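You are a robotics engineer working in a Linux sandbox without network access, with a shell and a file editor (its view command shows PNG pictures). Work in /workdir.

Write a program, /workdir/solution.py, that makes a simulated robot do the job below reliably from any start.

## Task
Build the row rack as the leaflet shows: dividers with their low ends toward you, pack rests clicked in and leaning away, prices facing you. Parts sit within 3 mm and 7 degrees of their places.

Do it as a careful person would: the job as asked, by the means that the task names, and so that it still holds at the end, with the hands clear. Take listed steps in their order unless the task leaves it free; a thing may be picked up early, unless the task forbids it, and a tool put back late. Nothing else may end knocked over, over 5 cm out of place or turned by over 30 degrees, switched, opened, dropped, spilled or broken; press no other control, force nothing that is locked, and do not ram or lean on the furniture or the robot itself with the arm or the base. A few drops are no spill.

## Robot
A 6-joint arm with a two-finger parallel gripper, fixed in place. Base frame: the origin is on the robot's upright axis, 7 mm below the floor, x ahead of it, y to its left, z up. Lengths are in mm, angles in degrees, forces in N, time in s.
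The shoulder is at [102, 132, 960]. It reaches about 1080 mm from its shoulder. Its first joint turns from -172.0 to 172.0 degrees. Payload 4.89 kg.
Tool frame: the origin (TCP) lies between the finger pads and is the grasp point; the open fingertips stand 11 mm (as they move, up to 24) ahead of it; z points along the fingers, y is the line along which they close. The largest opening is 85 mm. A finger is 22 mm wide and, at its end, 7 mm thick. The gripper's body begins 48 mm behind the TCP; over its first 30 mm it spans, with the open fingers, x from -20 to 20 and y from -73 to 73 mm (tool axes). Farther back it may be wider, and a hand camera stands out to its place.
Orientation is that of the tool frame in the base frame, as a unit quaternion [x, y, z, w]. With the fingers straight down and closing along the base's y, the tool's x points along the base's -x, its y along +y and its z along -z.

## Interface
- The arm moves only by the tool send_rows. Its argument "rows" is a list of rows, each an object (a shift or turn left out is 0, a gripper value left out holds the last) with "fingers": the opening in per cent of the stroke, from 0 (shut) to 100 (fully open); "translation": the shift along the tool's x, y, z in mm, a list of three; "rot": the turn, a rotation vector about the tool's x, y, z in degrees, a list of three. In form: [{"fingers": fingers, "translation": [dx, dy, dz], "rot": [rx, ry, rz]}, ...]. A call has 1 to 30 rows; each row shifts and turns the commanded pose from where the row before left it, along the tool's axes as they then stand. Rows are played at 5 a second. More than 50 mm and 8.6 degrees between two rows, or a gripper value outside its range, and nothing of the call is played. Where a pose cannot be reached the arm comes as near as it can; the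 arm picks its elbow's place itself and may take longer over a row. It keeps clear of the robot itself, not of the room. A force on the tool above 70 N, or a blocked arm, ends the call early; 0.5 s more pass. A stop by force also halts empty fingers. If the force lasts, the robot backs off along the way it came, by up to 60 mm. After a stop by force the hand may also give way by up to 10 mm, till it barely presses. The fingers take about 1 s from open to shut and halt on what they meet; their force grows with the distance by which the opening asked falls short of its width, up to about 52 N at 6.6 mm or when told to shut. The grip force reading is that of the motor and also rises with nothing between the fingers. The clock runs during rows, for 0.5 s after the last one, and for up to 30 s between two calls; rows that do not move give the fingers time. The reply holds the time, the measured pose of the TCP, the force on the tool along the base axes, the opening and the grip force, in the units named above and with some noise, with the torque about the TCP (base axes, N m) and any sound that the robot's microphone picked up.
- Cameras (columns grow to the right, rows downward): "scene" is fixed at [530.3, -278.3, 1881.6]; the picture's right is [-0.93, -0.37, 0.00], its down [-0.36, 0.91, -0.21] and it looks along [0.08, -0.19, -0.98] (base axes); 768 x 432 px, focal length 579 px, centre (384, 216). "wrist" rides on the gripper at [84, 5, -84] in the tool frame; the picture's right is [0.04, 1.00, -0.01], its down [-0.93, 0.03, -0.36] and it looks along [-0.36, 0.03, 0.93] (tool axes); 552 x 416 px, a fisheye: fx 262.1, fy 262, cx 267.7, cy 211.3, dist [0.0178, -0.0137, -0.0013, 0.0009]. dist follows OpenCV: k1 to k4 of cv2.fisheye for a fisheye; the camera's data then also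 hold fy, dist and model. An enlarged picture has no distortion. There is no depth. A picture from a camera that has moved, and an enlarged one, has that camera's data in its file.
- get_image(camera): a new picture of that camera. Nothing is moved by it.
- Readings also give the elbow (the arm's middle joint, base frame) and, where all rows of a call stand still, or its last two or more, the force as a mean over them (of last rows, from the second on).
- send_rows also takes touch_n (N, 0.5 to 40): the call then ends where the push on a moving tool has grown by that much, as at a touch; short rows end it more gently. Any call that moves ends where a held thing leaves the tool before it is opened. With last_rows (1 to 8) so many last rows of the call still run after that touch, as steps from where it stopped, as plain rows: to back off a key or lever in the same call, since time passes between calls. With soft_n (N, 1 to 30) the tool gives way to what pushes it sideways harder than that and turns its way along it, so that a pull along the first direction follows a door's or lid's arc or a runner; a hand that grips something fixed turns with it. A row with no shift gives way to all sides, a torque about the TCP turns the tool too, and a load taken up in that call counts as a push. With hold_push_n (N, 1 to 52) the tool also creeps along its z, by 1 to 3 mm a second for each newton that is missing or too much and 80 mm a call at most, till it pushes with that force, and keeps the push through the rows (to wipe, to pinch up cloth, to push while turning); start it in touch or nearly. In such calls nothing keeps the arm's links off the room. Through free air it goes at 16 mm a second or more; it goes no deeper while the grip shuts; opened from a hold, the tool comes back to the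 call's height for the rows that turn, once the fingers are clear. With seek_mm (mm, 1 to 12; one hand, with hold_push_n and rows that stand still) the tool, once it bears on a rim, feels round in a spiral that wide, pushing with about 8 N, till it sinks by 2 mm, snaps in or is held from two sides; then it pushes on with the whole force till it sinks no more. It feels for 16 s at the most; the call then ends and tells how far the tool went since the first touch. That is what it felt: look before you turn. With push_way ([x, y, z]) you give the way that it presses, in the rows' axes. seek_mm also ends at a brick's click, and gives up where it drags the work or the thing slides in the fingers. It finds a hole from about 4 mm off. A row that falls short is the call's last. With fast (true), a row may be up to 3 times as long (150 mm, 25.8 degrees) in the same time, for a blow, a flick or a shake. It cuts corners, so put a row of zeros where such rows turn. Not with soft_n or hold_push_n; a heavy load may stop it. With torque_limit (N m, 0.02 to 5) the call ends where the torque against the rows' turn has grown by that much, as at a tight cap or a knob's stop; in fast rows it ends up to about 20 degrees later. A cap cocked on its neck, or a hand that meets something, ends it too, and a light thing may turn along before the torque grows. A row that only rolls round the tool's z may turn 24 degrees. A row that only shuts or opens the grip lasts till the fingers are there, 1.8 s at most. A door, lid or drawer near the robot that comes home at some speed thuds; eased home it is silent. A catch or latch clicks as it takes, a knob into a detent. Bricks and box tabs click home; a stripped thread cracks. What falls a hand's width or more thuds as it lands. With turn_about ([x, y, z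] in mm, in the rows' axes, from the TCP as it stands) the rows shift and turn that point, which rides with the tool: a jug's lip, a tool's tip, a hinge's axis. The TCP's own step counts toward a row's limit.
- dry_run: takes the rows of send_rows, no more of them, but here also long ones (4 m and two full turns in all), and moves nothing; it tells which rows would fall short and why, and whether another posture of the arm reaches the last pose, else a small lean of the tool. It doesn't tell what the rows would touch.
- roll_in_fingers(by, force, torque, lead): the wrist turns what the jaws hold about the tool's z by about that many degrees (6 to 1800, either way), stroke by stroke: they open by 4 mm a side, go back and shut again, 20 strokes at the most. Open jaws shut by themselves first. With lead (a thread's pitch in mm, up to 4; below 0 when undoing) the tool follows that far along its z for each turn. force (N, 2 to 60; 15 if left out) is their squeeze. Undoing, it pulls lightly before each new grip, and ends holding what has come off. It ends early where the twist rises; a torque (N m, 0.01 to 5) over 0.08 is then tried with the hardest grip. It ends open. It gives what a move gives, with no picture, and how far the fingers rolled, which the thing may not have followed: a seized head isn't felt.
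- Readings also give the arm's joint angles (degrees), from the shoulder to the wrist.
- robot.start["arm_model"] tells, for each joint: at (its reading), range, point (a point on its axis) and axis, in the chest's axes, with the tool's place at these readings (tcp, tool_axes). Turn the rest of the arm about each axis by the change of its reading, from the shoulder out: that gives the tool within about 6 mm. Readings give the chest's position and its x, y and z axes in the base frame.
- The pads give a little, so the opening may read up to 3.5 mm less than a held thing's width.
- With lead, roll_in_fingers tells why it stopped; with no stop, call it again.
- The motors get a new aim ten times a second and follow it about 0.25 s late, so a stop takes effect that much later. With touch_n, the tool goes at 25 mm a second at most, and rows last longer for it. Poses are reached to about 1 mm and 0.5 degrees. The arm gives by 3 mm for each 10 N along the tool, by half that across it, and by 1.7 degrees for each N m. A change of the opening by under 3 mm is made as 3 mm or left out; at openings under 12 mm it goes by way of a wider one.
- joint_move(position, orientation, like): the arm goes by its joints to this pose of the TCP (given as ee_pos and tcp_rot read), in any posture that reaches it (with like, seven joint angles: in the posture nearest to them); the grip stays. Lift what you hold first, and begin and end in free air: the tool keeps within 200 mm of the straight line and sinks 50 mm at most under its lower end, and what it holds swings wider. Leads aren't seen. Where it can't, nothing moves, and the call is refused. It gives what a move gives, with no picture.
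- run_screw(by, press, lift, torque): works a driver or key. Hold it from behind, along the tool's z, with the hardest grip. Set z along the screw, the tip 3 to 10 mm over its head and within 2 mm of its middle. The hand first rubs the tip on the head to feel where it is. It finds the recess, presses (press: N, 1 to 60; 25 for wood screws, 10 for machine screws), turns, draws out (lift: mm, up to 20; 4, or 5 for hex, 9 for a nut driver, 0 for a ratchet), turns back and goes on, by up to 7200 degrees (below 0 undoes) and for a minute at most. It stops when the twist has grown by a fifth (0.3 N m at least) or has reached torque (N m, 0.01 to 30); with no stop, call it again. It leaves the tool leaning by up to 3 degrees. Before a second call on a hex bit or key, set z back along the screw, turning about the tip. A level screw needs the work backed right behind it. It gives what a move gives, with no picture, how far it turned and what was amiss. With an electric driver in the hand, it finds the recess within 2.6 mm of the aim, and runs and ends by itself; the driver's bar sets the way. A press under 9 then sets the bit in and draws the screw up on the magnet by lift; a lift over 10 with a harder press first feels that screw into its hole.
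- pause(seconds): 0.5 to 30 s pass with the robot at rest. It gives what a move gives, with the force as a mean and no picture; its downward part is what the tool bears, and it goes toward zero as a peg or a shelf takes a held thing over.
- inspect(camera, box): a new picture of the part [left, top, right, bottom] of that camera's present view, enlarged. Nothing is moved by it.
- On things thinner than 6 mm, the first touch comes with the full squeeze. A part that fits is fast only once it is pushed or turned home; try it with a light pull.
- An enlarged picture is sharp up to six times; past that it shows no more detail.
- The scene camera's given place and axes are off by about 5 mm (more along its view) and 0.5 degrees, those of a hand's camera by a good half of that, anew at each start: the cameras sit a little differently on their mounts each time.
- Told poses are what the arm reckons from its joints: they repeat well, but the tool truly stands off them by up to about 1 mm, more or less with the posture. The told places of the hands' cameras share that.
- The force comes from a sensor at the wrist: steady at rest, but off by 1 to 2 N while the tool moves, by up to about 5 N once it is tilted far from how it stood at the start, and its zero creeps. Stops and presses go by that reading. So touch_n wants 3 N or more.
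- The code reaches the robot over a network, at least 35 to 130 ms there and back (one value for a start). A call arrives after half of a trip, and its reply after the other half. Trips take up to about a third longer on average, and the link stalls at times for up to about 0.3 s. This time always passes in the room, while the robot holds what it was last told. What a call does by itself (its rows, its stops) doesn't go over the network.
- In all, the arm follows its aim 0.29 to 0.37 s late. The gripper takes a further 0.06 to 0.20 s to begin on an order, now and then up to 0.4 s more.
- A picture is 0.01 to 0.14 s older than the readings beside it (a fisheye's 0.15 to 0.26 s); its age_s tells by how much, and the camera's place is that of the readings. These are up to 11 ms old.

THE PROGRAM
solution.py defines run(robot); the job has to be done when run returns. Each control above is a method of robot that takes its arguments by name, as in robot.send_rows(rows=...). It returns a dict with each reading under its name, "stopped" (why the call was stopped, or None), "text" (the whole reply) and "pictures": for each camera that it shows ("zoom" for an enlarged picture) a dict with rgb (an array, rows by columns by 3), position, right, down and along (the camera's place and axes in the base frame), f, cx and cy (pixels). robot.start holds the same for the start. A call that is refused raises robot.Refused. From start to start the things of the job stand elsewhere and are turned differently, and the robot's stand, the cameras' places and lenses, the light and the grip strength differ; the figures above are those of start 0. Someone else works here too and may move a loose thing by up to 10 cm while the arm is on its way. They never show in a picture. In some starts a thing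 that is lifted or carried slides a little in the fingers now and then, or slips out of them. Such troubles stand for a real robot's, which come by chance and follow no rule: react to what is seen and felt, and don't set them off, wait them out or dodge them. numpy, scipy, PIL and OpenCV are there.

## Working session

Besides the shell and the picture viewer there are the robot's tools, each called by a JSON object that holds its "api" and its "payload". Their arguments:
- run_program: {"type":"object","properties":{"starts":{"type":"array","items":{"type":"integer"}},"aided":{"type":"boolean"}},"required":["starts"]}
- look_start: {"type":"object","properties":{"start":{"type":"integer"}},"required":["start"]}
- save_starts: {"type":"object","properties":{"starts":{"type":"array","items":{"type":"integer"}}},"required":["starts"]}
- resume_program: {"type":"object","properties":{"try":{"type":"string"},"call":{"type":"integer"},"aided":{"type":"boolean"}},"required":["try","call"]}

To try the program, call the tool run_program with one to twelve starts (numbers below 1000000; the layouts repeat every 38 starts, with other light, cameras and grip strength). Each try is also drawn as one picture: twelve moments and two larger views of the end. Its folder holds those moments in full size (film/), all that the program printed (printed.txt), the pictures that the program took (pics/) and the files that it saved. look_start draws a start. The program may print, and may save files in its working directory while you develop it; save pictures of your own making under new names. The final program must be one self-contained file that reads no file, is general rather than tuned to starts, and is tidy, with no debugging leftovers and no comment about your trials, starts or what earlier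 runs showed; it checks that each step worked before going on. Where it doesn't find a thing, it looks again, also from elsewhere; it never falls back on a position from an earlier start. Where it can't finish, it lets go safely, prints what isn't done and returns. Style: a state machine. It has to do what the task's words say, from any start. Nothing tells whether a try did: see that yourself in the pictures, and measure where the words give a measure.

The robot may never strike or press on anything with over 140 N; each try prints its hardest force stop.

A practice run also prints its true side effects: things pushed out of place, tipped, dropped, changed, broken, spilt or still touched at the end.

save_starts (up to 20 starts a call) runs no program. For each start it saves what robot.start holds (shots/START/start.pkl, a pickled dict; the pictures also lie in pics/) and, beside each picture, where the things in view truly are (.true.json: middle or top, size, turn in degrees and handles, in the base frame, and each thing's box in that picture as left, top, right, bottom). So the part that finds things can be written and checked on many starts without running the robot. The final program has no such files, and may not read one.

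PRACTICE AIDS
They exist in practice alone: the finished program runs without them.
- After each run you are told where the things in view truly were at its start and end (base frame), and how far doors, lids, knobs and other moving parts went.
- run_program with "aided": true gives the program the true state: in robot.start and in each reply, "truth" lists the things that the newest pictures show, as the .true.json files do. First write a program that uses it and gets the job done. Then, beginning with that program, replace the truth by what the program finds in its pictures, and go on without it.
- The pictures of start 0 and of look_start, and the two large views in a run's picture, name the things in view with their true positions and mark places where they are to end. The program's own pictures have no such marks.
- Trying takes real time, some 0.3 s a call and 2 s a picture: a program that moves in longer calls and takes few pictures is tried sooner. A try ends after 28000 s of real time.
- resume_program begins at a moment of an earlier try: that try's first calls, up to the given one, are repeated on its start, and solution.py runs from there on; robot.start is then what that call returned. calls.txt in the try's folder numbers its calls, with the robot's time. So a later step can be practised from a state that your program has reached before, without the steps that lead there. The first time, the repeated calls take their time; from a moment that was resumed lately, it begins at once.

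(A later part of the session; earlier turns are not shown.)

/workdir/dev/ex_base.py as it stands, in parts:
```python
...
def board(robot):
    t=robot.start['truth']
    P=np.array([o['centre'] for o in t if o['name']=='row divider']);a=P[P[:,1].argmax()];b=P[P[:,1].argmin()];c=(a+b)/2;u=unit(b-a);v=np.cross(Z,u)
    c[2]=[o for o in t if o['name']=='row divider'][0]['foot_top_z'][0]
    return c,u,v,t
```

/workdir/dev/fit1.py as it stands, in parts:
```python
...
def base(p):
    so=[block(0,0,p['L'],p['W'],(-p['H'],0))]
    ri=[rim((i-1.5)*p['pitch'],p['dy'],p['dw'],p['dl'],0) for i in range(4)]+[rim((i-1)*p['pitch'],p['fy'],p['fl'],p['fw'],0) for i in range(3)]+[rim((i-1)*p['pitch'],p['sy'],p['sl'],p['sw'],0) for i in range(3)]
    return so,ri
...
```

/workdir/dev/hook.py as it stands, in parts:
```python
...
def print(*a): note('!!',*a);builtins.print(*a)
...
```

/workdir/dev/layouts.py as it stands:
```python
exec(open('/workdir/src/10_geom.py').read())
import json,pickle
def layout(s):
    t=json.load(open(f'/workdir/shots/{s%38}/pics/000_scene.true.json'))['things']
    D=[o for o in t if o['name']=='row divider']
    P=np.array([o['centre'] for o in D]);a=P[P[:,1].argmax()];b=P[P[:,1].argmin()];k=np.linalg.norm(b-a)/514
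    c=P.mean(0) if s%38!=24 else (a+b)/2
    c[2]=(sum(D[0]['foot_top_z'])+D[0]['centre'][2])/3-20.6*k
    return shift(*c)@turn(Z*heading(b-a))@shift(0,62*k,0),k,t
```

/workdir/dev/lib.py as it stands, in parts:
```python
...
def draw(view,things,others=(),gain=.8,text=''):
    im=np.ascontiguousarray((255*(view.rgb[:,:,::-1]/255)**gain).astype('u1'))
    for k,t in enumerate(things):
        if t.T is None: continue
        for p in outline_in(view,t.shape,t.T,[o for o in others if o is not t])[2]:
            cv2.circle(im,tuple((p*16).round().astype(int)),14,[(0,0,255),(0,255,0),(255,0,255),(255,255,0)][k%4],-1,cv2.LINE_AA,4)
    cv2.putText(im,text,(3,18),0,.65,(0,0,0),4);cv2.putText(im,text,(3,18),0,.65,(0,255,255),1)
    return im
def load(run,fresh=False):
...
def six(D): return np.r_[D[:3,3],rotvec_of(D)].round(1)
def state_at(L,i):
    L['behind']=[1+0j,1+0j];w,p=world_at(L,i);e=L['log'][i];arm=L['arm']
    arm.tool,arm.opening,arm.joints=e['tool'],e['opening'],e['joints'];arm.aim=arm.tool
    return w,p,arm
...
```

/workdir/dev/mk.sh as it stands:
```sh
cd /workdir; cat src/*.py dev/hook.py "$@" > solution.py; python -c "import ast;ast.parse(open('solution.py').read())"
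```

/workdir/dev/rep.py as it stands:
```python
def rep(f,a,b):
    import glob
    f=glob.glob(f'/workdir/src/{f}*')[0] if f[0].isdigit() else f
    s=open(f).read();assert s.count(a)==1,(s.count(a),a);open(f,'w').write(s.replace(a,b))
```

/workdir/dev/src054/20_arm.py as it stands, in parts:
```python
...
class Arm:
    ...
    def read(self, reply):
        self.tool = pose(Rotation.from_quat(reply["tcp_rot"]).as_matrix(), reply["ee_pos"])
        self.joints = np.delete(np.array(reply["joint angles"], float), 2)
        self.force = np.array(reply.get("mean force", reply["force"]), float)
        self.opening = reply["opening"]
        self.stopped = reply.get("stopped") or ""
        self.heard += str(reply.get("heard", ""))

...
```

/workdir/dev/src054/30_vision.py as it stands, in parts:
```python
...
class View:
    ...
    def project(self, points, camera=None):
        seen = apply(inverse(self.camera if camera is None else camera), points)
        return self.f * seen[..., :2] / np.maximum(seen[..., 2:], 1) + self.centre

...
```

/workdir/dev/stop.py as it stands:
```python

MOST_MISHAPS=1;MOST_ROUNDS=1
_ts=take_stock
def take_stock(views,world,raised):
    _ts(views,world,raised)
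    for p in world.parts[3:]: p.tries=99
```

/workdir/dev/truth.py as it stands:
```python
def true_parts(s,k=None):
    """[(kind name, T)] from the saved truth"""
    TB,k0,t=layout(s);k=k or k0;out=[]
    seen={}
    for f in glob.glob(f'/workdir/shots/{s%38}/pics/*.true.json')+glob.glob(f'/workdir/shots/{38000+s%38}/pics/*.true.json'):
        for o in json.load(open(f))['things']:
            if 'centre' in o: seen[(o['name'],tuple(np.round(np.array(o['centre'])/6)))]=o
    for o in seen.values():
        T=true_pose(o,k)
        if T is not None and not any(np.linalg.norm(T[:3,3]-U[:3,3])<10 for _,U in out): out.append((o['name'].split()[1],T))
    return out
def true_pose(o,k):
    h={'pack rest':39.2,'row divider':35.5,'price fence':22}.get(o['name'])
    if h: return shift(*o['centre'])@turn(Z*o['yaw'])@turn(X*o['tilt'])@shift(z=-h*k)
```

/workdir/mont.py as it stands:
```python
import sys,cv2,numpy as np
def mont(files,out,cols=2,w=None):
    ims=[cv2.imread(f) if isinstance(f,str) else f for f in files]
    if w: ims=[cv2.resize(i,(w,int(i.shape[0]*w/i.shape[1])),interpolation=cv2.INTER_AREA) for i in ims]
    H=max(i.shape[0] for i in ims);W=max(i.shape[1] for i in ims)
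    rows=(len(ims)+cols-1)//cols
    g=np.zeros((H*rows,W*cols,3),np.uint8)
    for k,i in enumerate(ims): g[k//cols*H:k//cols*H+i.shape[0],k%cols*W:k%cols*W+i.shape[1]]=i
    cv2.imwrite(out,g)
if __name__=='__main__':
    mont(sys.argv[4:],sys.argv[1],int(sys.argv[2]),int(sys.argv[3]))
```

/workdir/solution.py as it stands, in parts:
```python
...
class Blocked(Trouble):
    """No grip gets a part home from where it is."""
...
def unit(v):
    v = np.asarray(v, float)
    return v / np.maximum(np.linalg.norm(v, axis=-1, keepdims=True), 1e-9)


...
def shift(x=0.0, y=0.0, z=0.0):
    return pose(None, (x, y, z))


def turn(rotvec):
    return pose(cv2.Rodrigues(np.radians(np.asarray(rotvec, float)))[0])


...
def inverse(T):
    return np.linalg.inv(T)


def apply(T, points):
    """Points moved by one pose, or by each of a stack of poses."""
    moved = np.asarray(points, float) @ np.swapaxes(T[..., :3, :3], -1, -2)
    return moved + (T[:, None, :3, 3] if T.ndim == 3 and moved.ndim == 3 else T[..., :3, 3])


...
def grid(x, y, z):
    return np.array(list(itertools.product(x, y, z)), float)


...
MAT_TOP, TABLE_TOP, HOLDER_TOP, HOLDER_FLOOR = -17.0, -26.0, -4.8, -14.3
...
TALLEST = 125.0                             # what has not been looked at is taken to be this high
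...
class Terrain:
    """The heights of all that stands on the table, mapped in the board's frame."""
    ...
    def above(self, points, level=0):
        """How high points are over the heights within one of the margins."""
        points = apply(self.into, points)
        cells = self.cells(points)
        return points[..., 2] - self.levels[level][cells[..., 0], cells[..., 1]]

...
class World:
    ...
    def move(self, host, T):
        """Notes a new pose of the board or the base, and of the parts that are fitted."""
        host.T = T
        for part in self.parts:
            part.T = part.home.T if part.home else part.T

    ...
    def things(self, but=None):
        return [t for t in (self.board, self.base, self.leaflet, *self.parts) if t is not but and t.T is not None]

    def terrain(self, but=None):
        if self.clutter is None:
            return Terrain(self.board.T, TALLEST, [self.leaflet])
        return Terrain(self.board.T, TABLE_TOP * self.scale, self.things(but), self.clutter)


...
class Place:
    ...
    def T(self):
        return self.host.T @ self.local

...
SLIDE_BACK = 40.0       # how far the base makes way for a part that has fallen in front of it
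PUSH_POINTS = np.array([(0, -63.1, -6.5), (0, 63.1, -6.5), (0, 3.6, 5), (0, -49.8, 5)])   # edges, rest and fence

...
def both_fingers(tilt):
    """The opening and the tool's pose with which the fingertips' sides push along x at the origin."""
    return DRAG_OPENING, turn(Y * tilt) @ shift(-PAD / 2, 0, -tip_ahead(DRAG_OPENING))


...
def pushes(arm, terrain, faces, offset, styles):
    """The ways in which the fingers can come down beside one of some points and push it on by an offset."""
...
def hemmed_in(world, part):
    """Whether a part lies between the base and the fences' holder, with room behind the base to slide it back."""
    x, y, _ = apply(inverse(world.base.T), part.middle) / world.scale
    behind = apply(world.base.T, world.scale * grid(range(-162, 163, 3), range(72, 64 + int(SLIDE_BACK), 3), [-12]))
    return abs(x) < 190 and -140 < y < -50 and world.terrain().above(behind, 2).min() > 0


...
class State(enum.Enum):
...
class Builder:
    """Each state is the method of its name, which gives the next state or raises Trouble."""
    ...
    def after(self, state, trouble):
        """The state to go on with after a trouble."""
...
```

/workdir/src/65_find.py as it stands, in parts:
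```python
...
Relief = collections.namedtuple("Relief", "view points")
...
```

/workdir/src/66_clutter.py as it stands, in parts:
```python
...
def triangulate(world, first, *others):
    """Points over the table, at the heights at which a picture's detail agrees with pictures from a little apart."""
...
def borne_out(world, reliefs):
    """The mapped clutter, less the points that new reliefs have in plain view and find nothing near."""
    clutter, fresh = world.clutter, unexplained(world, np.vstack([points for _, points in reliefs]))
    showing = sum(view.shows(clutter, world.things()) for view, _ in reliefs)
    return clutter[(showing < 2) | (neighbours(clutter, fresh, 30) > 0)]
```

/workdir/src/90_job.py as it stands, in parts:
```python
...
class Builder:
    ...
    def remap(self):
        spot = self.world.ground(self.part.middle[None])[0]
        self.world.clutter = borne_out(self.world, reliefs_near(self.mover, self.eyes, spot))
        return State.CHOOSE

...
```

```bash
cd /workdir && cat > /tmp/t.py <<'EOF'
exec(open('/workdir/dev/lib.py').read())
ims=[]
for run in sys.argv[2:]:
    L=load(run);idx=[i for i,e in enumerate(L['log']) if e['tag']=='search']
    if len(idx)<9: print(run,'none');continue
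    i=idx[0];w,p,arm=state_at(L,i)
    vs=[L['view'](j) for j in range(i,i+9)]
    rel=[Relief(vs[k],triangulate(w,*vs[k:k+3])) for k in (0,3,6)]
    kept=borne_out(w,rel);gone=w.clutter[KDTree(kept).query(w.clutter)[0]>0] if len(kept) else w.clutter
    print(run,len(w.clutter),len(kept),len(gone),flush=True)
    v=vs[0];im=draw(v,[],text=run)
    for pts,c in ((kept,(0,255,0)),(gone,(0,0,255))):
        for q in v.project(pts): cv2.circle(im,tuple(np.clip(q,-9,9999).round().astype(int).tolist()),1,c,-1)
    ims.append(cv2.resize(im,(640,480)))
    c=w.clutter;w.clutter=np.zeros((0,3));print(borne_out(w,rel).shape);w.clutter=c
    print(borne_out(w,[Relief(r.view,np.zeros((0,3))) for r in rel]).shape)
cv2.imwrite(sys.argv[1],np.hstack(ims))
EOF
(timeout 200 python /tmp/t.py /tmp/a.png 046_start152023 053_start152032 053_start228001 > /tmp/a.txt 2>&1 &) ; timeout 200 python /tmp/t.py /tmp/b.png 046_start152017 053_start228004 053_start228008; sleep 3; cat /tmp/a.txt; python -c "
import cv2,numpy as np
a,b=cv2.imread('/tmp/a.png'),cv2.imread('/tmp/b.png');W=max(a.shape[1],b.shape[1])
cv2.imwrite('/tmp/m.png',np.vstack([np.pad(x,((0,0),(0,W-x.shape[1]),(0,0))) for x in (a,b)]))"
```

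```text
046_start152017 none
053_start228004 3652 3652 0
(0, 3)
(3221, 3)
053_start228008 6000 5849 151
(0, 3)
(5766, 3)
046_start152023 none
053_start152032 4830 4596 234
(0, 3)
(2002, 3)
053_start228001 4093 4093 0
(0, 3)
(4093, 3)
```

View /tmp/m.png

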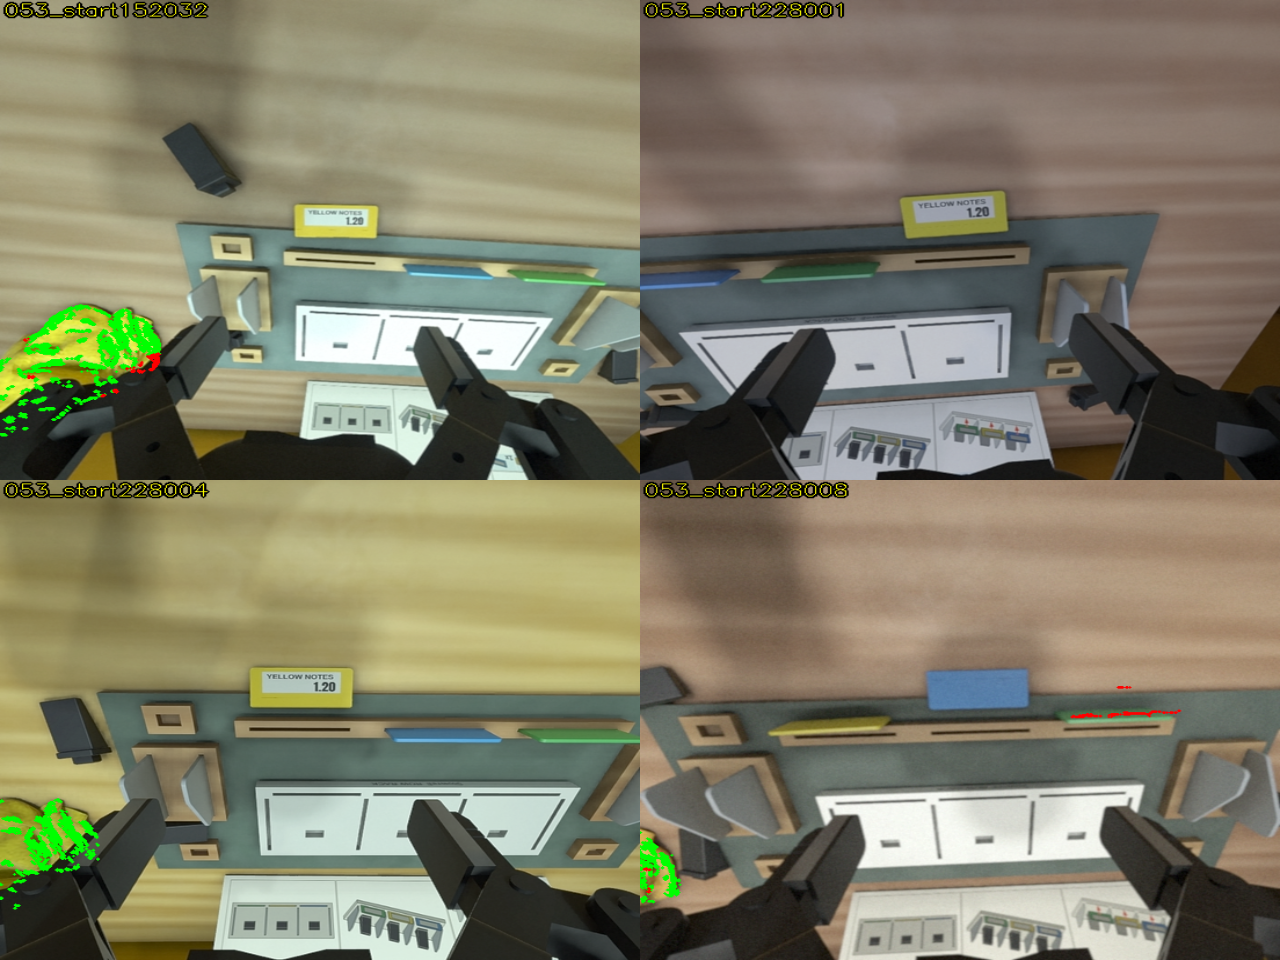

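```bash
cd /workdir && sed 's/MOST_MISHAPS=1;/MOST_MISHAPS=6;/' dev/stop.py > dev/stop6.py && sh dev/mk.sh dev/stop6.py
```

```text
(no output)
```

{"api": "run_program", "payload": {"starts": [266006,228032]}}

```text
start 266006: the program ran to its end; ended at 631 s after 428 calls; force stops 0; side effects: none; picture: runs/059_start266006/film.png
truly, at the start (base frame, mm): row divider middle [769.0, -342.0, 788.0], turned 131.0 degrees; row divider middle [734.0, -372.0, 788.0], turned 131.0 degrees; row divider middle [426.0, -637.0, 788.0], turned 131.0 degrees; row divider middle [391.0, -668.0, 788.0], turned 131.0 degrees; price fence middle [441.0, -520.0, 775.0], turned -139.0 degrees; price fence middle [529.0, -445.0, 775.0], turned -139.0 degrees; price fence middle [616.0, -369.0, 775.0], turned 41.0 degrees; pack rest middle [854.0, -377.0, 755.0], turned -45.0 degrees; pack rest middle [490.0, -830.0, 754.0], turned -99.0 degrees; pack rest middle [265.0, -645.0, 749.0], turned 75.0 degrees; row rack parts board middle [598.0, -526.0, 754.0], turned -139.0 degrees; row rack base middle [619.0, -550.0, 759.0], turned -139.0 degrees
truly, at the end (base frame, mm): row divider middle [769.0, -342.0, 788.0], turned 131.0 degrees; row divider middle [734.0, -372.0, 788.0], turned 131.0 degrees; row divider middle [426.0, -637.0, 788.0], turned 131.0 degrees; row divider middle [391.0, -668.0, 788.0], turned 131.0 degrees; price fence middle [441.0, -520.0, 775.0], turned -139.0 degrees; price fence middle [529.0, -445.0, 775.0], turned -139.0 degrees; price fence middle [616.0, -369.0, 775.0], turned 41.0 degrees; pack rest middle [630.0, -564.0, 796.0], turned -139.0 degrees; pack rest middle [704.0, -501.0, 796.0], turned -139.0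 degrees; pack rest middle [555.0, -628.0, 796.0], turned -139.0 degrees
Not fitted: divider, divider, divider, divider, fence, fence, fence

start 228032: the program ran to its end; ended at 692 s after 447 calls; force stops 0; side effects: none; picture: runs/059_start228032/film.png
truly, at the start (base frame, mm): row divider middle [797.0, -60.0, 779.0], turned 141.0 degrees; row divider middle [768.0, -96.0, 779.0], turned 141.0 degrees; row divider middle [512.0, -414.0, 779.0], turned 141.0 degrees; row divider middle [483.0, -450.0, 779.0], turned 141.0 degrees; price fence middle [579.0, -205.0, 766.0], turned 51.0 degrees; price fence middle [506.0, -295.0, 766.0], turned 51.0 degrees; price fence middle [652.0, -115.0, 766.0], turned 51.0 degrees; pack rest middle [931.0, -77.0, 740.0], turned -115.0 degrees; pack rest middle [536.0, -510.0, 748.0], turned -36.0 degrees; pack rest middle [339.0, -326.0, 740.0], turned -96.0 degrees
truly, at the end (base frame, mm): row divider middle [797.0, -60.0, 779.0], turned 141.0 degrees; row divider middle [768.0, -96.0, 779.0], turned 141.0 degrees; row divider middle [512.0, -414.0, 779.0], turned 141.0 degrees; row divider middle [483.0, -450.0, 779.0], turned 141.0 degrees; price fence middle [579.0, -205.0, 766.0], turned 51.0 degrees; price fence middle [506.0, -295.0, 766.0], turned 51.0 degrees; price fence middle [652.0, -115.0, 766.0], turned 51.0 degrees; pack rest middle [639.0, -380.0, 787.0], turned -129.0 degrees; pack rest middle [763.0, -227.0, 787.0], turned -129.0 degrees; pack rest middle [701.0, -304.0, 787.0], turned -129.0 degrees; row rack parts board middle [662.0, -272.0, 745.0], turned -129.0 degrees; row rack base middle [687.0, -292.0, 750.0], turned -129.0 degrees; yellow t-shirt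 middle [468.0, -696.0, 770.0], its own corners (two of the hem, then the upper outer ends) [[409.0, -635.0, 735.0], [490.0, -679.0, 735.0], [417.0, -785.0, 734.0], [469.0, -601.0, 734.0]], the middle of its top edge [493.0, -805.0, 740.0], 17% lying open
Not fitted: divider, divider, divider, divider, fence, fence, fence
```

```bash
cd /workdir && cat src/*.py > solution.py; grep -v "#" runs/059_start266006/trace.txt | grep -v "match\|load" | cut -c1-150 | head -70; cat > /tmp/t.py <<'EOF'
exec(open('/workdir/dev/lib.py').read())
L=load('059_start228032');i=len(L['log'])-1;w,p,arm=state_at(L,i)
c=apply(inverse(w.base.T),w.clutter);m=(abs(c[:,0])<220)&(abs(c[:,1])<200);print(m.sum());print(c[m][::max(1,m.sum()//15)])
behind = apply(w.base.T, w.scale * grid(range(-162, 163, 3), range(72, 64 + int(SLIDE_BACK), 3), [-12]))
a=w.terrain().above(behind,2);print(a.min(),apply(inverse(w.base.T),behind[a<=0])[::40]);print(six(inverse(w.board.T)@w.leaflet.T),w.leaflet.shape.scale,w.scale,six(inverse(w.board.T)@w.base.T))
EOF
python /tmp/t.py
```

```text
   0.0 SURVEY  real 0
  24.6 STOCK  real 24
 141.4   hues [-146.34   47.37  102.44]
 141.4 CHOOSE  real 214
 141.4 LOCATE 0 real 214
 184.9 JUDGE 0 real 245
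 184.9 PLAN 0 real 245
 184.9   plan 6 grip 31 w 33 cost 17 tilt 41 -> stop [ 227. -148.  -14.] tilt 61 0.8s
 184.9 TAKE 0 real 246
 191.2   still True 62 0.93
 197.9   took [-0.2  0.  -1.7  0.   0.   0. ]
 197.9 PUT 0 real 257
 206.2   host True [63] [0.86 0.28 0.89] [-0.7 -1.4 -0.   0.   0.   0.1]
 214.9   lower True [ 0.2 -0.1  0.3 -0.5 -0.1 -0. ]
 218.4 CHOOSE 0 real 282
 218.4 LOCATE 0 real 282
 228.3 JUDGE 0 real 292
 228.3   off place [-0.2  0.5  0.5  0.1  0.1 -0.1]
 228.3 PLAN 0 real 292
 228.3   plan 0 grip 612 w 33 cost 1 tilt 0 -> home [-98.  18. -10.] tilt 0 0.4s
 228.3 TAKE 0 real 293
 236.2   still True 68 0.92
 242.7   took [-0.3  0.  -0.3  0.  -0.1  0. ]
 242.7 PUT 0 real 306
 250.7   host True [69] [0.96 0.96 0.7 ] [ 0.3  0.6 -0.  -0.  -0.  -0. ]
 256.3   lower True [-0.1  0.6  1.9  0.1 -0.2 -0.2]
 263.8   click True
 267.1 CHOOSE 0 real 339
 267.1 LOCATE 0 real 339
 275.3 JUDGE 0 real 349
 275.3   host True [71, 72, 73] [0.87 0.46 0.89] [-0.   0.1  0.  -0.   0.   0. ]
 275.3   off place [-0.1  0.2  0.3  0.1 -0.   0. ]
 275.3 CHOOSE 0 real 350
 275.3 LOCATE 1 real 350
 286.5 JUDGE 1 real 362
 286.5 PLAN 1 real 362
 286.5   plan 1 grip 20 w 33 cost 3 tilt 6 -> stop [  67. -202.   -6.] tilt 8 2.1s
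 286.5 TAKE 1 real 364
 295.7   still True 77 0.95
 302.2   took [-0.1  0.  -0.5  0.  -0.1  0. ]
 302.2 PUT 1 real 377
 313.2   lower True [-0.4  0.4 -0.7 -0.1  0.1 -0. ]
 316.7 CHOOSE 1 real 392
 316.7 LOCATE 1 real 392
 325.6 JUDGE 1 real 402
 325.6   off place [-0.4  0.9 -1.2  0.3  0.5  0.6]
 325.6 PLAN 1 real 402
 325.6   plan 7 grip 31 w 33 cost 17 tilt 49 -> stop [ 227. -148.  -14.] tilt 61 0.7s
 325.6 TAKE 1 real 402
 336.3   still True 82 0.97
 342.8   took [0.1 0.  0.1 0.  0.1 0. ]
 342.8 PUT 1 real 415
 351.5   host True [83] [0.86 0.28 0.88] [-0.1 -0.   0.  -0.  -0.  -0. ]
 360.1   lower True [ 0.9  1.   0.   0.  -0.3  0.1]
 363.6 CHOOSE 1 real 437
 363.6 LOCATE 1 real 437
 373.6 JUDGE 1 real 448
 373.6   off place [ 0.3  0.2  0.3 -0.1  0.1 -0.1]
 373.6 PLAN 1 real 448
 373.6   plan 0 grip 612 w 33 cost 1 tilt 0 -> home [  0.  18. -10.] tilt 0 0.3s
 373.6 TAKE 1 real 448
 381.4   still True 88 0.92
 387.9   took [-0.4  0.  -0.1  0.  -0.1  0. ]
 387.9 PUT 1 real 460
 396.9   host True [89] [0.96 0.96 0.26] [ 0.1 -0.8 -0.  -0.   0.   0. ]
 402.4   lower True [ 0.2  0.5  1.8  0.2 -0.3 -0.3]
 413.3   click True
 416.8 CHOOSE 1 real 496
 416.8 LOCATE 1 real 496
 426.3 JUDGE 1 real 505
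114
[[ 203.46 -180.8   -16.42]
 [ 105.96   49.3   143.02]
 [ 104.61   50.19  143.02]
 [ 106.75   50.78  143.02]
 [ 102.68   51.15  143.02]
 [ 104.24   51.79  143.02]
 [ 106.61   54.07  146.03]
 [ 102.57   54.44  146.02]
 [ 105.86   54.93  146.03]
 [ 101.8    55.3   146.03]
 [ 104.53   55.85  146.03]
 [ 107.1    65.42  146.05]
 [ 106.84   63.74  149.05]
 [ 113.3    66.49  146.06]
 [ 105.51   64.7   149.05]
 [ 112.54   67.41  146.07]
 [ 104.76   65.6   149.05]]
-160.71740141884845 [[101.97  69.92 -11.65]]
[-62.  147.  -19.6  60.1  -0.6  -1. ] 0.9650100229739604 0.9710973527083024 [-0.5 -0.7  0.  -0.1 -0.  -0.3]
```

```bash
cd /workdir && grep -v "#" runs/059_start266006/trace.txt | grep -v "match\|load\|host\|still\|took\|CHOOSE\|LOCATE\|JUDGE" | cut -c1-150 | tail -22; cat > /tmp/e.py <<'EOF'
exec(open('dev/rep.py').read())
rep('50','''    def terrain(self, but=None):
        if self.clutter is None:
            return Terrain(self.board.T, TALLEST, [self.leaflet])
        return Terrain(self.board.T, TABLE_TOP * self.scale, self.things(but), self.clutter)
''','''    def terrain(self, but=None, clutter_up_to=np.inf):
        if self.clutter is None:
            return Terrain(self.board.T, TALLEST, [self.leaflet])
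        clutter = self.clutter[self.clutter[:, 2] < self.board.T[2, 3] + clutter_up_to]
        return Terrain(self.board.T, TABLE_TOP * self.scale, self.things(but), clutter)
''')
rep('85','''world.terrain().above(behind, 2).min() > 0''','''world.terrain(clutter_up_to=RACK_HEIGHT).above(behind, 2).min() > 0''')
rep('85','''PUSH_POINTS = ''','''RACK_HEIGHT = 100.0     # what is higher than this is not in the sliding rack's way
PUSH_POINTS = ''')
EOF
python /tmp/e.py; cat > /tmp/t.py <<'EOF'
exec(open('/workdir/dev/lib.py').read())
L=load('059_start228032');i=len(L['log'])-1;w,p,arm=state_at(L,i)
f=w.parts[-1];f.T=w.base.T@shift(-98,-70,-10)@turn(X*90);print(f.kind.name,apply(inverse(w.base.T),f.middle),hemmed_in(w,f))
for d in (40,-40):
    t=w.terrain();offset, faces = d * w.base.T[:3, 1], apply(w.base.T, w.scale * PUSH_POINTS)
    faces = faces[t.above(faces + 2 * unit(offset)) < 0]
    print(next(pushes(arm, t, faces, offset, [both_fingers(8), both_fingers(2)]), None) is not None)
    w.move(w.base,shift(*offset)@w.base.T)
L=load('053_start228008');i=[i for i,e in enumerate(L['log']) if e['tag']=='search'][0];w,p,arm=state_at(L,i)
vs=[L['view'](j) for j in range(i,i+9)];rel=iter([Relief(vs[k],triangulate(w,*vs[k:k+3])) for k in (0,3,6)])
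b=Builder(arm.robot);b.world=b.mover.world=w;b.part=w.parts[0];b.mover.travel=lambda *a:None;relief_round=lambda *a:next(rel)
print([b.after(State.PLAN,Blocked('x')) for _ in range(5)]);n=len(w.clutter);print(b.remap(),n,len(w.clutter))
EOF
python /tmp/t.py; cat src/*.py > solution.py; awk 'length>120{print FILENAME": "FNR}' src/*.py; python -m pyflakes solution.py 2>&1 | head; python -c "import solution"; rm -rf dev/src060; cp -r src dev/src060; md5sum solution.py
```

```text
 437.1   plan 0 grip 18 w 33 cost 1 tilt 0 -> stop [  67. -202.   -6.] tilt 0 3.4s
 437.1 TAKE 2 real 520
 452.3 PUT 2 real 531
 472.3   lower True [ 0.5  0.  -0.5 -0.   0.3  0.1]
 484.1   off place [ 0.5  1.   0.4 -0.1  0.4  0.3]
 484.1 PLAN 2 real 567
 484.1   plan 7 grip 31 w 33 cost 17 tilt 48 -> stop [ 227. -148.  -14.] tilt 61 0.7s
 484.1 TAKE 2 real 568
 502.8 PUT 2 real 582
 534.7   lower True [ 0.3  0.3  0.8 -0.5 -0.8 -1.8]
 553.1   off place [-0.   0.   0.1  0.   0.1 -1.6]
 553.1 PLAN 2 real 650
 553.1   plan 0 grip 612 w 33 cost 1 tilt 0 -> home [ 98.  18. -10.] tilt 0 0.2s
 553.1 TAKE 2 real 650
 567.0 PUT 2 real 661
 590.2   lower True [ 1.1 -0.5  1.2  0.2  1.1  0.1]
 597.7   click True
 610.4   off place [-0.   0.1  0.2 -0.4 -0.   0.8]
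 610.4 INSPECT  real 713
 620.6 FINISH  real 726
 620.6 !! Not fitted: divider, divider, divider, divider, fence, fence, fence
 631.2 peak MB 276 cpu 157.644865083
fence [-98.   -91.36 -10.  ] True
True
True
[<State.CHOOSE: 3>, <State.REMAP: 8>, <State.CHOOSE: 3>, <State.REMAP: 8>, <State.CHOOSE: 3>]
State.CHOOSE 6000 5849
python3.13: No module named pyflakes
a8fd0f40609504fdc543f835d41429fc  solution.py
```

{"api": "run_program", "payload": {"starts": [266012,266013,266014,266015,266016,266017,266018,266019,266020,266021,266022,266023]}}

```text
start 266012: the program ran to its end; ended at 1179 s after 693 calls; force stops 0; side effects: none; picture: runs/060_start266012/film.png
truly, at the start (base frame, mm): row divider middle [812.0, -167.0, 786.0], turned 146.0 degrees; row divider middle [784.0, -208.0, 786.0], turned 146.0 degrees; row divider middle [541.0, -567.0, 786.0], turned 146.0 degrees; row divider middle [513.0, -608.0, 786.0], turned 146.0 degrees; price fence middle [593.0, -341.0, 772.0], turned 56.0 degrees; price fence middle [524.0, -443.0, 772.0], turned 56.0 degrees; price fence middle [662.0, -239.0, 772.0], turned 56.0 degrees; pack rest middle [981.0, -203.0, 749.0], turned 34.0 degrees; pack rest middle [644.0, -725.0, 753.0], turned -59.0 degrees; pack rest middle [402.0, -616.0, 745.0], turned -142.0 degrees; row rack parts board middle [687.0, -404.0, 750.0], turned -124.0 degrees
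truly, at the end (base frame, mm): row divider middle [808.0, -295.0, 790.0], turned -34.0 degrees; row divider middle [690.0, -469.0, 790.0], turned -34.0 degrees; row divider middle [632.0, -554.0, 790.0], turned -34.0 degrees; row divider middle [747.0, -384.0, 790.0], turned -34.0 degrees; price fence middle [731.0, -308.0, 776.0], turned -124.0 degrees; price fence middle [672.0, -393.0, 776.0], turned -124.0 degrees; price fence middle [614.0, -480.0, 776.0], turned -124.0 degrees; pack rest middle [674.0, -521.0, 795.0], turned -124.0 degrees; pack rest middle [732.0, -435.0, 795.0], turned -124.0 degrees; pack rest middle [791.0, -348.0, 795.0], turned -124.0 degrees
The rack is built.

start 266013: the program ran to its end; ended at 1216 s after 919 calls; force stops 0; side effects: none; picture: runs/060_start266013/film.png
truly, at the start (base frame, mm): row divider middle [722.0, 211.0, 793.0], turned 166.0 degrees; row divider middle [710.0, 162.0, 793.0], turned 166.0 degrees; row divider middle [603.0, -262.0, 793.0], turned 166.0 degrees; row divider middle [590.0, -310.0, 793.0], turned 166.0 degrees; price fence middle [574.0, -29.0, 779.0], turned 76.0 degrees; price fence middle [544.0, -150.0, 779.0], turned 76.0 degrees; price fence middle [605.0, 91.0, 779.0], turned 76.0 degrees; pack rest middle [930.0, 207.0, 755.0], turned 46.0 degrees; pack rest middle [700.0, -374.0, 760.0], turned -77.0 degrees; pack rest middle [452.0, -275.0, 756.0], turned 20.0 degrees; row rack parts board middle [685.0, -57.0, 757.0], turned -104.0 degrees; yellow t-shirt middle [685.0, -523.0, 781.0], its own corners (two of the hem, then the upper outer ends) [[607.0, -493.0, 746.0], [699.0, -498.0, 746.0], [677.0, -626.0, 745.0], [647.0, -437.0, 745.0]],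 the middle of its top edge [754.0, -612.0, 751.0], 17% lying open; row rack base middle [719.0, -66.0, 762.0], turned -104.0 degrees
truly, at the end (base frame, mm): row divider middle [761.0, 87.0, 797.0], turned -14.0 degrees; row divider middle [709.0, -118.0, 797.0], turned -14.0 degrees; row divider middle [684.0, -220.0, 797.0], turned -14.0 degrees; row divider middle [735.0, -17.0, 797.0], turned -14.0 degrees; price fence middle [693.0, 49.0, 783.0], turned -104.0 degrees; price fence middle [667.0, -52.0, 783.0], turned -104.0 degrees; price fence middle [605.0, 91.0, 779.0], turned 76.0 degrees; pack rest middle [764.0, 32.0, 802.0], turned -104.0 degrees; pack rest middle [738.0, -70.0, 802.0], turned -104.0 degrees; pack rest middle [712.0, -173.0, 802.0], turned -104.0 degrees
PUT: the divider did not go in
SEARCH: a fence is nowhere to be seen
SEARCH: a fence is nowhere to be seen
Not fitted: fence

start 266014: the program ran to its end; ended at 1106 s after 720 calls; force stops 0; side effects: none; picture: runs/060_start266014/film.png
truly, at the start (base frame, mm): row divider middle [634.0, 417.0, 786.0], turned 178.0 degrees; row divider middle [632.0, 369.0, 786.0], turned -2.0 degrees; row divider middle [619.0, -57.0, 786.0], turned 178.0 degrees; row divider middle [617.0, -106.0, 786.0], turned 178.0 degrees; price fence middle [524.0, 170.0, 769.0], turned 81.0 degrees; price fence middle [539.0, 37.0, 772.0], turned 88.0 degrees; price fence middle [547.0, 279.0, 772.0], turned 88.0 degrees; pack rest middle [779.0, 437.0, 754.0], turned -91.0 degrees; pack rest middle [739.0, -132.0, 754.0], turned 67.0 degrees; pack rest middle [630.0, -174.0, 749.0], turned -120.0 degrees; yellow t-shirt middle [755.0, -301.0, 775.0], its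 own corners (two of the hem, then the upper outer ends) [[671.0, -288.0, 740.0], [762.0, -273.0, 740.0], [768.0, -402.0, 739.0], [699.0, -224.0, 739.0]], the middle of its top edge [840.0, -372.0, 745.0], 17% lying open
truly, at the end (base frame, mm): row divider middle [686.0, 0.0, 790.0], turned -2.0 degrees; row divider middle [695.0, 307.0, 790.0], turned -2.0 degrees; row divider middle [689.0, 101.0, 790.0], turned -2.0 degrees; row divider middle [693.0, 205.0, 790.0], turned -2.0 degrees; price fence middle [638.0, 257.0, 776.0], turned -92.0 degrees; price fence middle [635.0, 155.0, 776.0], turned -92.0 degrees; price fence middle [632.0, 53.0, 776.0], turned -92.0 degrees; pack rest middle [703.0, 50.0, 794.0], turned -92.0 degrees; pack rest middle [710.0, 256.0, 794.0], turned -92.0 degrees; pack rest middle [707.0, 153.0, 794.0], turned -92.0 degrees; row rack parts board middle [655.0, 155.0, 750.0], turned -92.0 degrees; yellow t-shirt middle [755.0, -301.0, 775.0], its own corners (two of the hem, then the upper outer ends) [[671.0, -288.0, 740.0], [762.0, -273.0, 740.0], [768.0, -402.0, 739.0], [699.0, -224.0, 739.0]], the middle of its top edge [840.0, -372.0, 745.0], 17% lying open; row rack base middle [687.0, 154.0, 755.0], turned -92.0 degrees
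PUT: the part slipped out of the fingers
PUT: the divider did not go in
The rack is built.

start 266015: the program ran to its end; ended at 1166 s after 739 calls; force stops 0; side effects: none; picture: runs/060_start266015/film.png
truly, at the start (base frame, mm): row divider middle [502.0, 608.0, 780.0], turned -168.0 degrees; row divider middle [511.0, 561.0, 780.0], turned -168.0 degrees; row divider middle [597.0, 143.0, 780.0], turned -168.0 degrees; row divider middle [607.0, 95.0, 780.0], turned -168.0 degrees; price fence middle [449.0, 454.0, 766.0], turned -78.0 degrees; price fence middle [498.0, 217.0, 766.0], turned 102.0 degrees; price fence middle [473.0, 335.0, 766.0], turned -78.0 degrees; pack rest middle [614.0, 677.0, 745.0], turned 23.0 degrees; pack rest middle [685.0, 141.0, 748.0], turned 9.0 degrees; pack rest middle [491.0, 8.0, 744.0], turned -5.0 degrees; row rack parts board middle [583.0, 358.0, 745.0], turned -78.0 degrees; yellow t-shirt middle [785.0, -62.0, 769.0], its own corners (two of the hem, then the upper outer ends) [[701.0, -69.0, 734.0], [787.0, -34.0, 734.0], [822.0, -158.0, 733.0], [714.0, -1.0, 733.0]], the middle of its top edge [885.0, -112.0, 739.0], 17% lying open; row rack base middle [616.0, 365.0, 750.0], turned -78.0 degrees
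truly, at the end (base frame, mm): row divider middle [588.0, 517.0, 784.0], turned 11.0 degrees; row divider middle [609.0, 416.0, 784.0], turned 11.0 degrees; row divider middle [650.0, 213.0, 784.0], turned 11.0 degrees; row divider middle [630.0, 314.0, 784.0], turned 11.0 degrees; price fence middle [544.0, 455.0, 770.0], turned -79.0 degrees; price fence middle [564.0, 354.0, 770.0], turned -79.0 degrees; price fence middle [584.0, 253.0, 770.0], turned -79.0 degrees; pack rest middle [654.0, 267.0, 788.0], turned -79.0 degrees; pack rest middle [634.0, 368.0, 788.0], turned -79.0 degrees; pack rest middle [614.0, 469.0, 788.0], turned -79.0 degrees; row rack parts board middle [583.0, 358.0, 745.0], turned -78.0 degrees; yellow t-shirt middle [785.0, -62.0, 769.0], its own corners (two of the hem, then the upper outer ends) [[701.0, -69.0, 734.0], [787.0, -34.0, 734.0], [822.0, -158.0, 733.0], [714.0, -1.0, 733.0]], the middle of its top edge [885.0, -112.0, 739.0], 17% lying open
PUT: the part slipped out of the fingers
PUT: the part slipped out of the fingers
The rack is built.

start 266016: the program ran to its end; ended at 1129 s after 724 calls; force stops 0; side effects: none; picture: runs/060_start266016/film.png
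truly, at the start (base frame, mm): row divider middle [816.0, -244.0, 791.0], turned 138.0 degrees; row divider middle [785.0, -279.0, 791.0], turned 138.0 degrees; row divider middle [507.0, -585.0, 791.0], turned 138.0 degrees; row divider middle [476.0, -620.0, 791.0], turned 138.0 degrees; price fence middle [675.0, -302.0, 774.0], turned -134.0 degrees; price fence middle [580.0, -352.0, 774.0], turned 33.0 degrees; price fence middle [508.0, -465.0, 777.0], turned 48.0 degrees; pack rest middle [957.0, -296.0, 755.0], turned -125.0 degrees; pack rest middle [535.0, -732.0, 757.0], turned -165.0 degrees; pack rest middle [369.0, -592.0, 756.0], turned 75.0 degrees
truly, at the end (base frame, mm): row divider middle [793.0, -366.0, 794.0], turned -43.0 degrees; row divider middle [727.0, -438.0, 794.0], turned -42.0 degrees; row divider middle [592.0, -584.0, 794.0], turned -42.0 degrees; row divider middle [659.0, -512.0, 794.0], turned -43.0 degrees; price fence middle [720.0, -364.0, 781.0], turned -132.0 degrees; price fence middle [653.0, -437.0, 781.0], turned -133.0 degrees; price fence middle [585.0, -511.0, 781.0], turned -133.0 degrees; pack rest middle [704.0, -485.0, 799.0], turned -133.0 degrees; pack rest middle [637.0, -558.0, 799.0], turned -132.0 degrees; pack rest middle [771.0, -412.0, 799.0], turned -133.0 degrees
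PUT: the pack rest did not go in
PUT: the part slipped out of the fingers
The rack is built.

start 266017: the program ran to its end; ended at 1935 s after 1123 calls; force stops 0; side effects: none; picture: runs/060_start266017/film.png
truly, at the start (base frame, mm): row divider middle [595.0, 365.0, 787.0], turned -176.0 degrees; row divider middle [599.0, 315.0, 787.0], turned -176.0 degrees; row divider middle [629.0, -118.0, 787.0], turned -176.0 degrees; row divider middle [632.0, -167.0, 787.0], turned -176.0 degrees; price fence middle [521.0, 216.0, 773.0], turned -86.0 degrees; price fence middle [538.0, -30.0, 773.0], turned 94.0 degrees; price fence middle [530.0, 93.0, 773.0], turned -86.0 degrees; pack rest middle [651.0, 437.0, 746.0], turned 106.0 degrees; pack rest middle [831.0, -156.0, 751.0], turned -73.0 degrees; pack rest middle [619.0, -217.0, 752.0], turned 98.0 degrees; row rack parts board middle [643.0, 101.0, 751.0], turned -86.0 degrees; row rack base middle [678.0, 103.0, 756.0], turned -86.0 degrees; row rack leaflet middle [908.0, 119.0, 876.0], turned -86.0 degrees
truly, at the end (base frame, mm): row divider middle [671.0, 258.0, 791.0], turned 4.0 degrees; row divider middle [677.0, 156.0, 791.0], turned 4.0 degrees; row divider middle [690.0, -53.0, 791.0], turned 4.0 degrees; row divider middle [684.0, 53.0, 791.0], turned 4.0 degrees; price fence middle [616.0, 205.0, 777.0], turned -86.0 degrees; price fence middle [623.0, 100.0, 777.0], turned -86.0 degrees; price fence middle [630.0, -5.0, 777.0], turned -86.0 degrees; pack rest middle [689.0, 209.0, 796.0], turned -87.0 degrees; pack rest middle [696.0, 105.0, 796.0], turned -87.0 degrees; pack rest middle [703.0, 0.0, 796.0], turned -87.0 degrees
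PUT: the part slipped out of the fingers
PUT: the divider did not go in
PUT: the fence did not go in
The rack is built.

start 266018: the program ran to its end; ended at 1008 s after 688 calls; force stops 0; side effects: none; picture: runs/060_start266018/film.png
truly, at the start (base frame, mm): row divider middle [777.0, -296.0, 784.0], turned -52.0 degrees; row divider middle [740.0, -326.0, 784.0], turned -52.0 degrees; row divider middle [413.0, -581.0, 784.0], turned -52.0 degrees; row divider middle [375.0, -609.0, 784.0], turned -52.0 degrees; price fence middle [527.0, -390.0, 770.0], turned -142.0 degrees; price fence middle [435.0, -462.0, 770.0], turned -142.0 degrees; price fence middle [620.0, -317.0, 770.0], turned -142.0 degrees; pack rest middle [892.0, -437.0, 749.0], turned -146.0 degrees; pack rest middle [441.0, -785.0, 744.0], turned -111.0 degrees; pack rest middle [279.0, -521.0, 749.0], turned 47.0 degrees; thumb nut middle [594.0, -402.0, 753.0], turned -149.0 degrees; row rack parts board middle [594.0, -476.0, 749.0], turned -142.0 degrees; row rack base middle [629.0, -499.0, 754.0], turned -142.0 degrees
truly, at the end (base frame, mm): row divider middle [750.0, -410.0, 787.0], turned -52.0 degrees; row divider middle [513.0, -594.0, 787.0], turned -52.0 degrees; row divider middle [592.0, -533.0, 787.0], turned -52.0 degrees; row divider middle [671.0, -471.0, 787.0], turned -52.0 degrees; price fence middle [677.0, -398.0, 774.0], turned -142.0 degrees; price fence middle [598.0, -459.0, 774.0], turned -142.0 degrees; price fence middle [519.0, -520.0, 774.0], turned -142.0 degrees; pack rest middle [641.0, -514.0, 792.0], turned -142.0 degrees; pack rest middle [720.0, -452.0, 792.0], turned -142.0 degrees; pack rest middle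 [562.0, -575.0, 792.0], turned -141.0 degrees; thumb nut middle [404.0, -520.0, 760.0], turned -179.0 degrees
PUT: the part slipped out of the fingers
PUT: the divider did not go in
The rack is built.

start 266019: the program ran to its end; ended at 1063 s after 693 calls; force stops 0; side effects: none; picture: runs/060_start266019/film.png
truly, at the start (base frame, mm): row divider middle [653.0, 301.0, 789.0], turned 180.0 degrees; row divider middle [653.0, 254.0, 789.0], turned 180.0 degrees; row divider middle [652.0, -160.0, 789.0], turned 180.0 degrees; row divider middle [652.0, -207.0, 789.0], turned 180.0 degrees; price fence middle [573.0, 47.0, 775.0], turned 90.0 degrees; price fence middle [555.0, -69.0, 772.0], turned 90.0 degrees; price fence middle [555.0, 166.0, 772.0], turned 92.0 degrees; pack rest middle [813.0, 289.0, 757.0], turned -167.0 degrees; pack rest middle [850.0, -244.0, 749.0], turned 9.0 degrees; pack rest middle [464.0, -227.0, 749.0], turned -76.0 degrees; row rack parts board middle [681.0, 47.0, 754.0], turned -90.0 degrees; row rack base middle [714.0, 47.0, 759.0], turned -90.0 degrees
truly, at the end (base frame, mm): row divider middle [718.0, 195.0, 792.0], turned 0.0 degrees; row divider middle [717.0, 98.0, 792.0], turned 0.0 degrees; row divider middle [717.0, -3.0, 792.0], turned 0.0 degrees; row divider middle [716.0, -104.0, 792.0], turned 0.0 degrees; price fence middle [664.0, 147.0, 779.0], turned -90.0 degrees; price fence middle [663.0, 48.0, 779.0], turned -90.0 degrees; price fence middle [662.0, -52.0, 779.0], turned -90.0 degrees; pack rest middle [732.0, 47.0, 797.0], turned -90.0 degrees; pack rest middle [732.0, -53.0, 797.0], turned -90.0 degrees; pack rest middle [733.0, 147.0, 797.0], turned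 -90.0 degrees; row rack parts board middle [681.0, 47.0, 754.0], turned -90.0 degrees; row rack base middle [714.0, 47.0, 759.0], turned -90.0 degrees
PUT: the part slipped out of the fingers
PUT: the divider did not go in
The rack is built.

start 266020: the program ran to its end; ended at 1078 s after 716 calls; force stops 0; side effects: none; picture: runs/060_start266020/film.png
truly, at the start (base frame, mm): row divider middle [921.0, -196.0, 779.0], turned 136.0 degrees; row divider middle [887.0, -231.0, 779.0], turned 136.0 degrees; row divider middle [589.0, -545.0, 779.0], turned 136.0 degrees; row divider middle [556.0, -580.0, 779.0], turned 136.0 degrees; price fence middle [678.0, -330.0, 765.0], turned 46.0 degrees; price fence middle [763.0, -241.0, 765.0], turned 46.0 degrees; price fence middle [593.0, -420.0, 765.0], turned 46.0 degrees; pack rest middle [1013.0, -169.0, 738.0], turned 134.0 degrees; pack rest middle [670.0, -602.0, 754.0], turned 92.0 degrees; pack rest middle [436.0, -499.0, 742.0], turned 130.0 degrees
truly, at the end (base frame, mm): row divider middle [897.0, -320.0, 783.0], turned -44.0 degrees; row divider middle [824.0, -397.0, 783.0], turned -44.0 degrees; row divider middle [679.0, -549.0, 783.0], turned -44.0 degrees; row divider middle [751.0, -472.0, 783.0], turned -44.0 degrees; price fence middle [818.0, -320.0, 769.0], turned -134.0 degrees; price fence middle [746.0, -395.0, 769.0], turned -133.0 degrees; price fence middle [674.0, -471.0, 769.0], turned -134.0 degrees; pack rest middle [727.0, -521.0, 788.0], turned -134.0 degrees; pack rest middle [799.0, -445.0, 788.0], turned -134.0 degrees; pack rest middle [871.0, -370.0, 788.0], turned -134.0 degrees
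PUT: the part slipped out of the fingers
TAKE: the part slipped out of the fingers
The rack is built.

start 266021: the program ran to its end; ended at 922 s after 615 calls; force stops 0; side effects: none; picture: runs/060_start266021/film.png
truly, at the start (base frame, mm): row divider middle [831.0, -165.0, 792.0], turned 146.0 degrees; row divider middle [804.0, -204.0, 792.0], turned 146.0 degrees; row divider middle [571.0, -546.0, 792.0], turned 146.0 degrees; row divider middle [544.0, -584.0, 792.0], turned 146.0 degrees; price fence middle [621.0, -330.0, 778.0], turned 56.0 degrees; price fence middle [555.0, -427.0, 778.0], turned 55.0 degrees; price fence middle [679.0, -222.0, 775.0], turned 54.0 degrees; pack rest middle [913.0, -153.0, 757.0], turned -164.0 degrees; pack rest middle [691.0, -678.0, 761.0], turned -152.0 degrees; pack rest middle [406.0, -532.0, 752.0], turned -14.0 degrees
truly, at the end (base frame, mm): row divider middle [825.0, -288.0, 796.0], turned -34.0 degrees; row divider middle [769.0, -369.0, 796.0], turned -34.0 degrees; row divider middle [655.0, -535.0, 796.0], turned -34.0 degrees; row divider middle [711.0, -454.0, 796.0], turned -34.0 degrees; price fence middle [751.0, -299.0, 782.0], turned -124.0 degrees; price fence middle [695.0, -380.0, 782.0], turned -124.0 degrees; price fence middle [638.0, -463.0, 782.0], turned -124.0 degrees; pack rest middle [696.0, -502.0, 800.0], turned -124.0 degrees; pack rest middle [809.0, -338.0, 800.0], turned -125.0 degrees; pack rest middle [752.0, -420.0, 800.0], turned -124.0 degrees; glue shelf middle [483.0, -37.0, 755.0], turned -144.0 degrees
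The rack is built.

start 266022: the program ran to its end; ended at 1092 s after 677 calls; force stops 0; side effects: none; picture: runs/060_start266022/film.png
truly, at the start (base frame, mm): row divider middle [807.0, -65.0, 786.0], turned 142.0 degrees; row divider middle [778.0, -102.0, 786.0], turned 142.0 degrees; row divider middle [521.0, -428.0, 786.0], turned 142.0 degrees; row divider middle [492.0, -465.0, 786.0], turned 142.0 degrees; price fence middle [587.0, -215.0, 772.0], turned 52.0 degrees; price fence middle [514.0, -308.0, 772.0], turned 52.0 degrees; price fence middle [659.0, -123.0, 772.0], turned 52.0 degrees; pack rest middle [953.0, -107.0, 751.0], turned 76.0 degrees; pack rest middle [637.0, -622.0, 746.0], turned 152.0 degrees; pack rest middle [422.0, -486.0, 750.0], turned 179.0 degrees
truly, at the end (base frame, mm): row divider middle [793.0, -184.0, 789.0], turned -38.0 degrees; row divider middle [730.0, -264.0, 789.0], turned -38.0 degrees; row divider middle [605.0, -423.0, 789.0], turned -38.0 degrees; row divider middle [667.0, -344.0, 789.0], turned -38.0 degrees; price fence middle [718.0, -191.0, 776.0], turned -128.0 degrees; price fence middle [656.0, -269.0, 776.0], turned -128.0 degrees; price fence middle [595.0, -348.0, 776.0], turned -129.0 degrees; pack rest middle [773.0, -234.0, 794.0], turned -128.0 degrees; pack rest middle [711.0, -313.0, 794.0], turned -128.0 degrees; pack rest middle [649.0, -391.0, 794.0], turned -128.0 degrees; row rack parts board middle [672.0, -282.0, 751.0], turned -128.0 degrees
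The rack is built.

start 266023: the program ran to its end; ended at 1378 s after 888 calls; force stops 0; side effects: none; picture: runs/060_start266023/film.png
truly, at the start (base frame, mm): row divider middle [745.0, 429.0, 795.0], turned 169.0 degrees; row divider middle [736.0, 383.0, 795.0], turned 169.0 degrees; row divider middle [660.0, -23.0, 795.0], turned 169.0 degrees; row divider middle [651.0, -69.0, 795.0], turned 169.0 degrees; price fence middle [585.0, 88.0, 779.0], turned 78.0 degrees; price fence middle [598.0, 183.0, 779.0], turned 71.0 degrees; price fence middle [641.0, 310.0, 781.0], turned 79.0 degrees; pack rest middle [900.0, 427.0, 764.0], turned 56.0 degrees; pack rest middle [816.0, -254.0, 755.0], turned 22.0 degrees; pack rest middle [418.0, -242.0, 771.0], turned 49.0 degrees; stand plinth middle [472.0, -286.0, 806.0], turned 58.0 degrees; glue stick middle [598.0, -414.0, 760.0], turned 66.0 degrees
truly, at the end (base frame, mm): row divider middle [786.0, 313.0, 799.0], turned -10.0 degrees; row divider middle [768.0, 214.0, 799.0], turned -10.0 degrees; row divider middle [750.0, 116.0, 799.0], turned -10.0 degrees; row divider middle [733.0, 18.0, 799.0], turned -10.0 degrees; price fence middle [724.0, 273.0, 785.0], turned -100.0 degrees; price fence middle [707.0, 174.0, 785.0], turned -100.0 degrees; price fence middle [688.0, 76.0, 785.0], turned -100.0 degrees; pack rest middle [757.0, 64.0, 803.0], turned -100.0 degrees; pack rest middle [775.0, 162.0, 803.0], turned -101.0 degrees; pack rest middle [792.0, 260.0, 803.0], turned -100.0 degrees; glue shelf middle [393.0, 267.0, 759.0], turned 160.0 degrees
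PUT: the part slipped out of the fingers
TAKE: the fingers did not close on the part
TAKE: the fingers did not close on the part
TAKE: the part slipped out of the fingers
The rack is built.
```

```bash
cd /workdir && md5sum solution.py && cat src/*.py | md5sum && cat dev/ends.py && python dev/ends.py 060
```

```text
a8fd0f40609504fdc543f835d41429fc  solution.py
a8fd0f40609504fdc543f835d41429fc  -
import sys,glob,cv2,numpy as np
exec(open('/workdir/dev/lib.py').read())
ims=[]
for d in sorted(glob.glob(f'/workdir/runs/{sys.argv[1]}_*')):
    im=cv2.imread(sorted(glob.glob(d+'/film/*.png'))[-1])
    print(d,im.shape)
    ims.append(im)
    cv2.putText(im,d.split('start')[1],(5,25),0,.8,(0,255,255),2)
mont(ims,'/tmp/m.png',3)
/workdir/runs/060_start266012 (400, 640, 3)
/workdir/runs/060_start266013 (400, 640, 3)
/workdir/runs/060_start266014 (400, 640, 3)
/workdir/runs/060_start266015 (400, 640, 3)
/workdir/runs/060_start266016 (400, 640, 3)
/workdir/runs/060_start266017 (400, 640, 3)
/workdir/runs/060_start266018 (400, 640, 3)
/workdir/runs/060_start266019 (400, 640, 3)
/workdir/runs/060_start266020 (400, 640, 3)
/workdir/runs/060_start266021 (400, 640, 3)
/workdir/runs/060_start266022 (400, 640, 3)
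/workdir/runs/060_start266023 (400, 640, 3)
```

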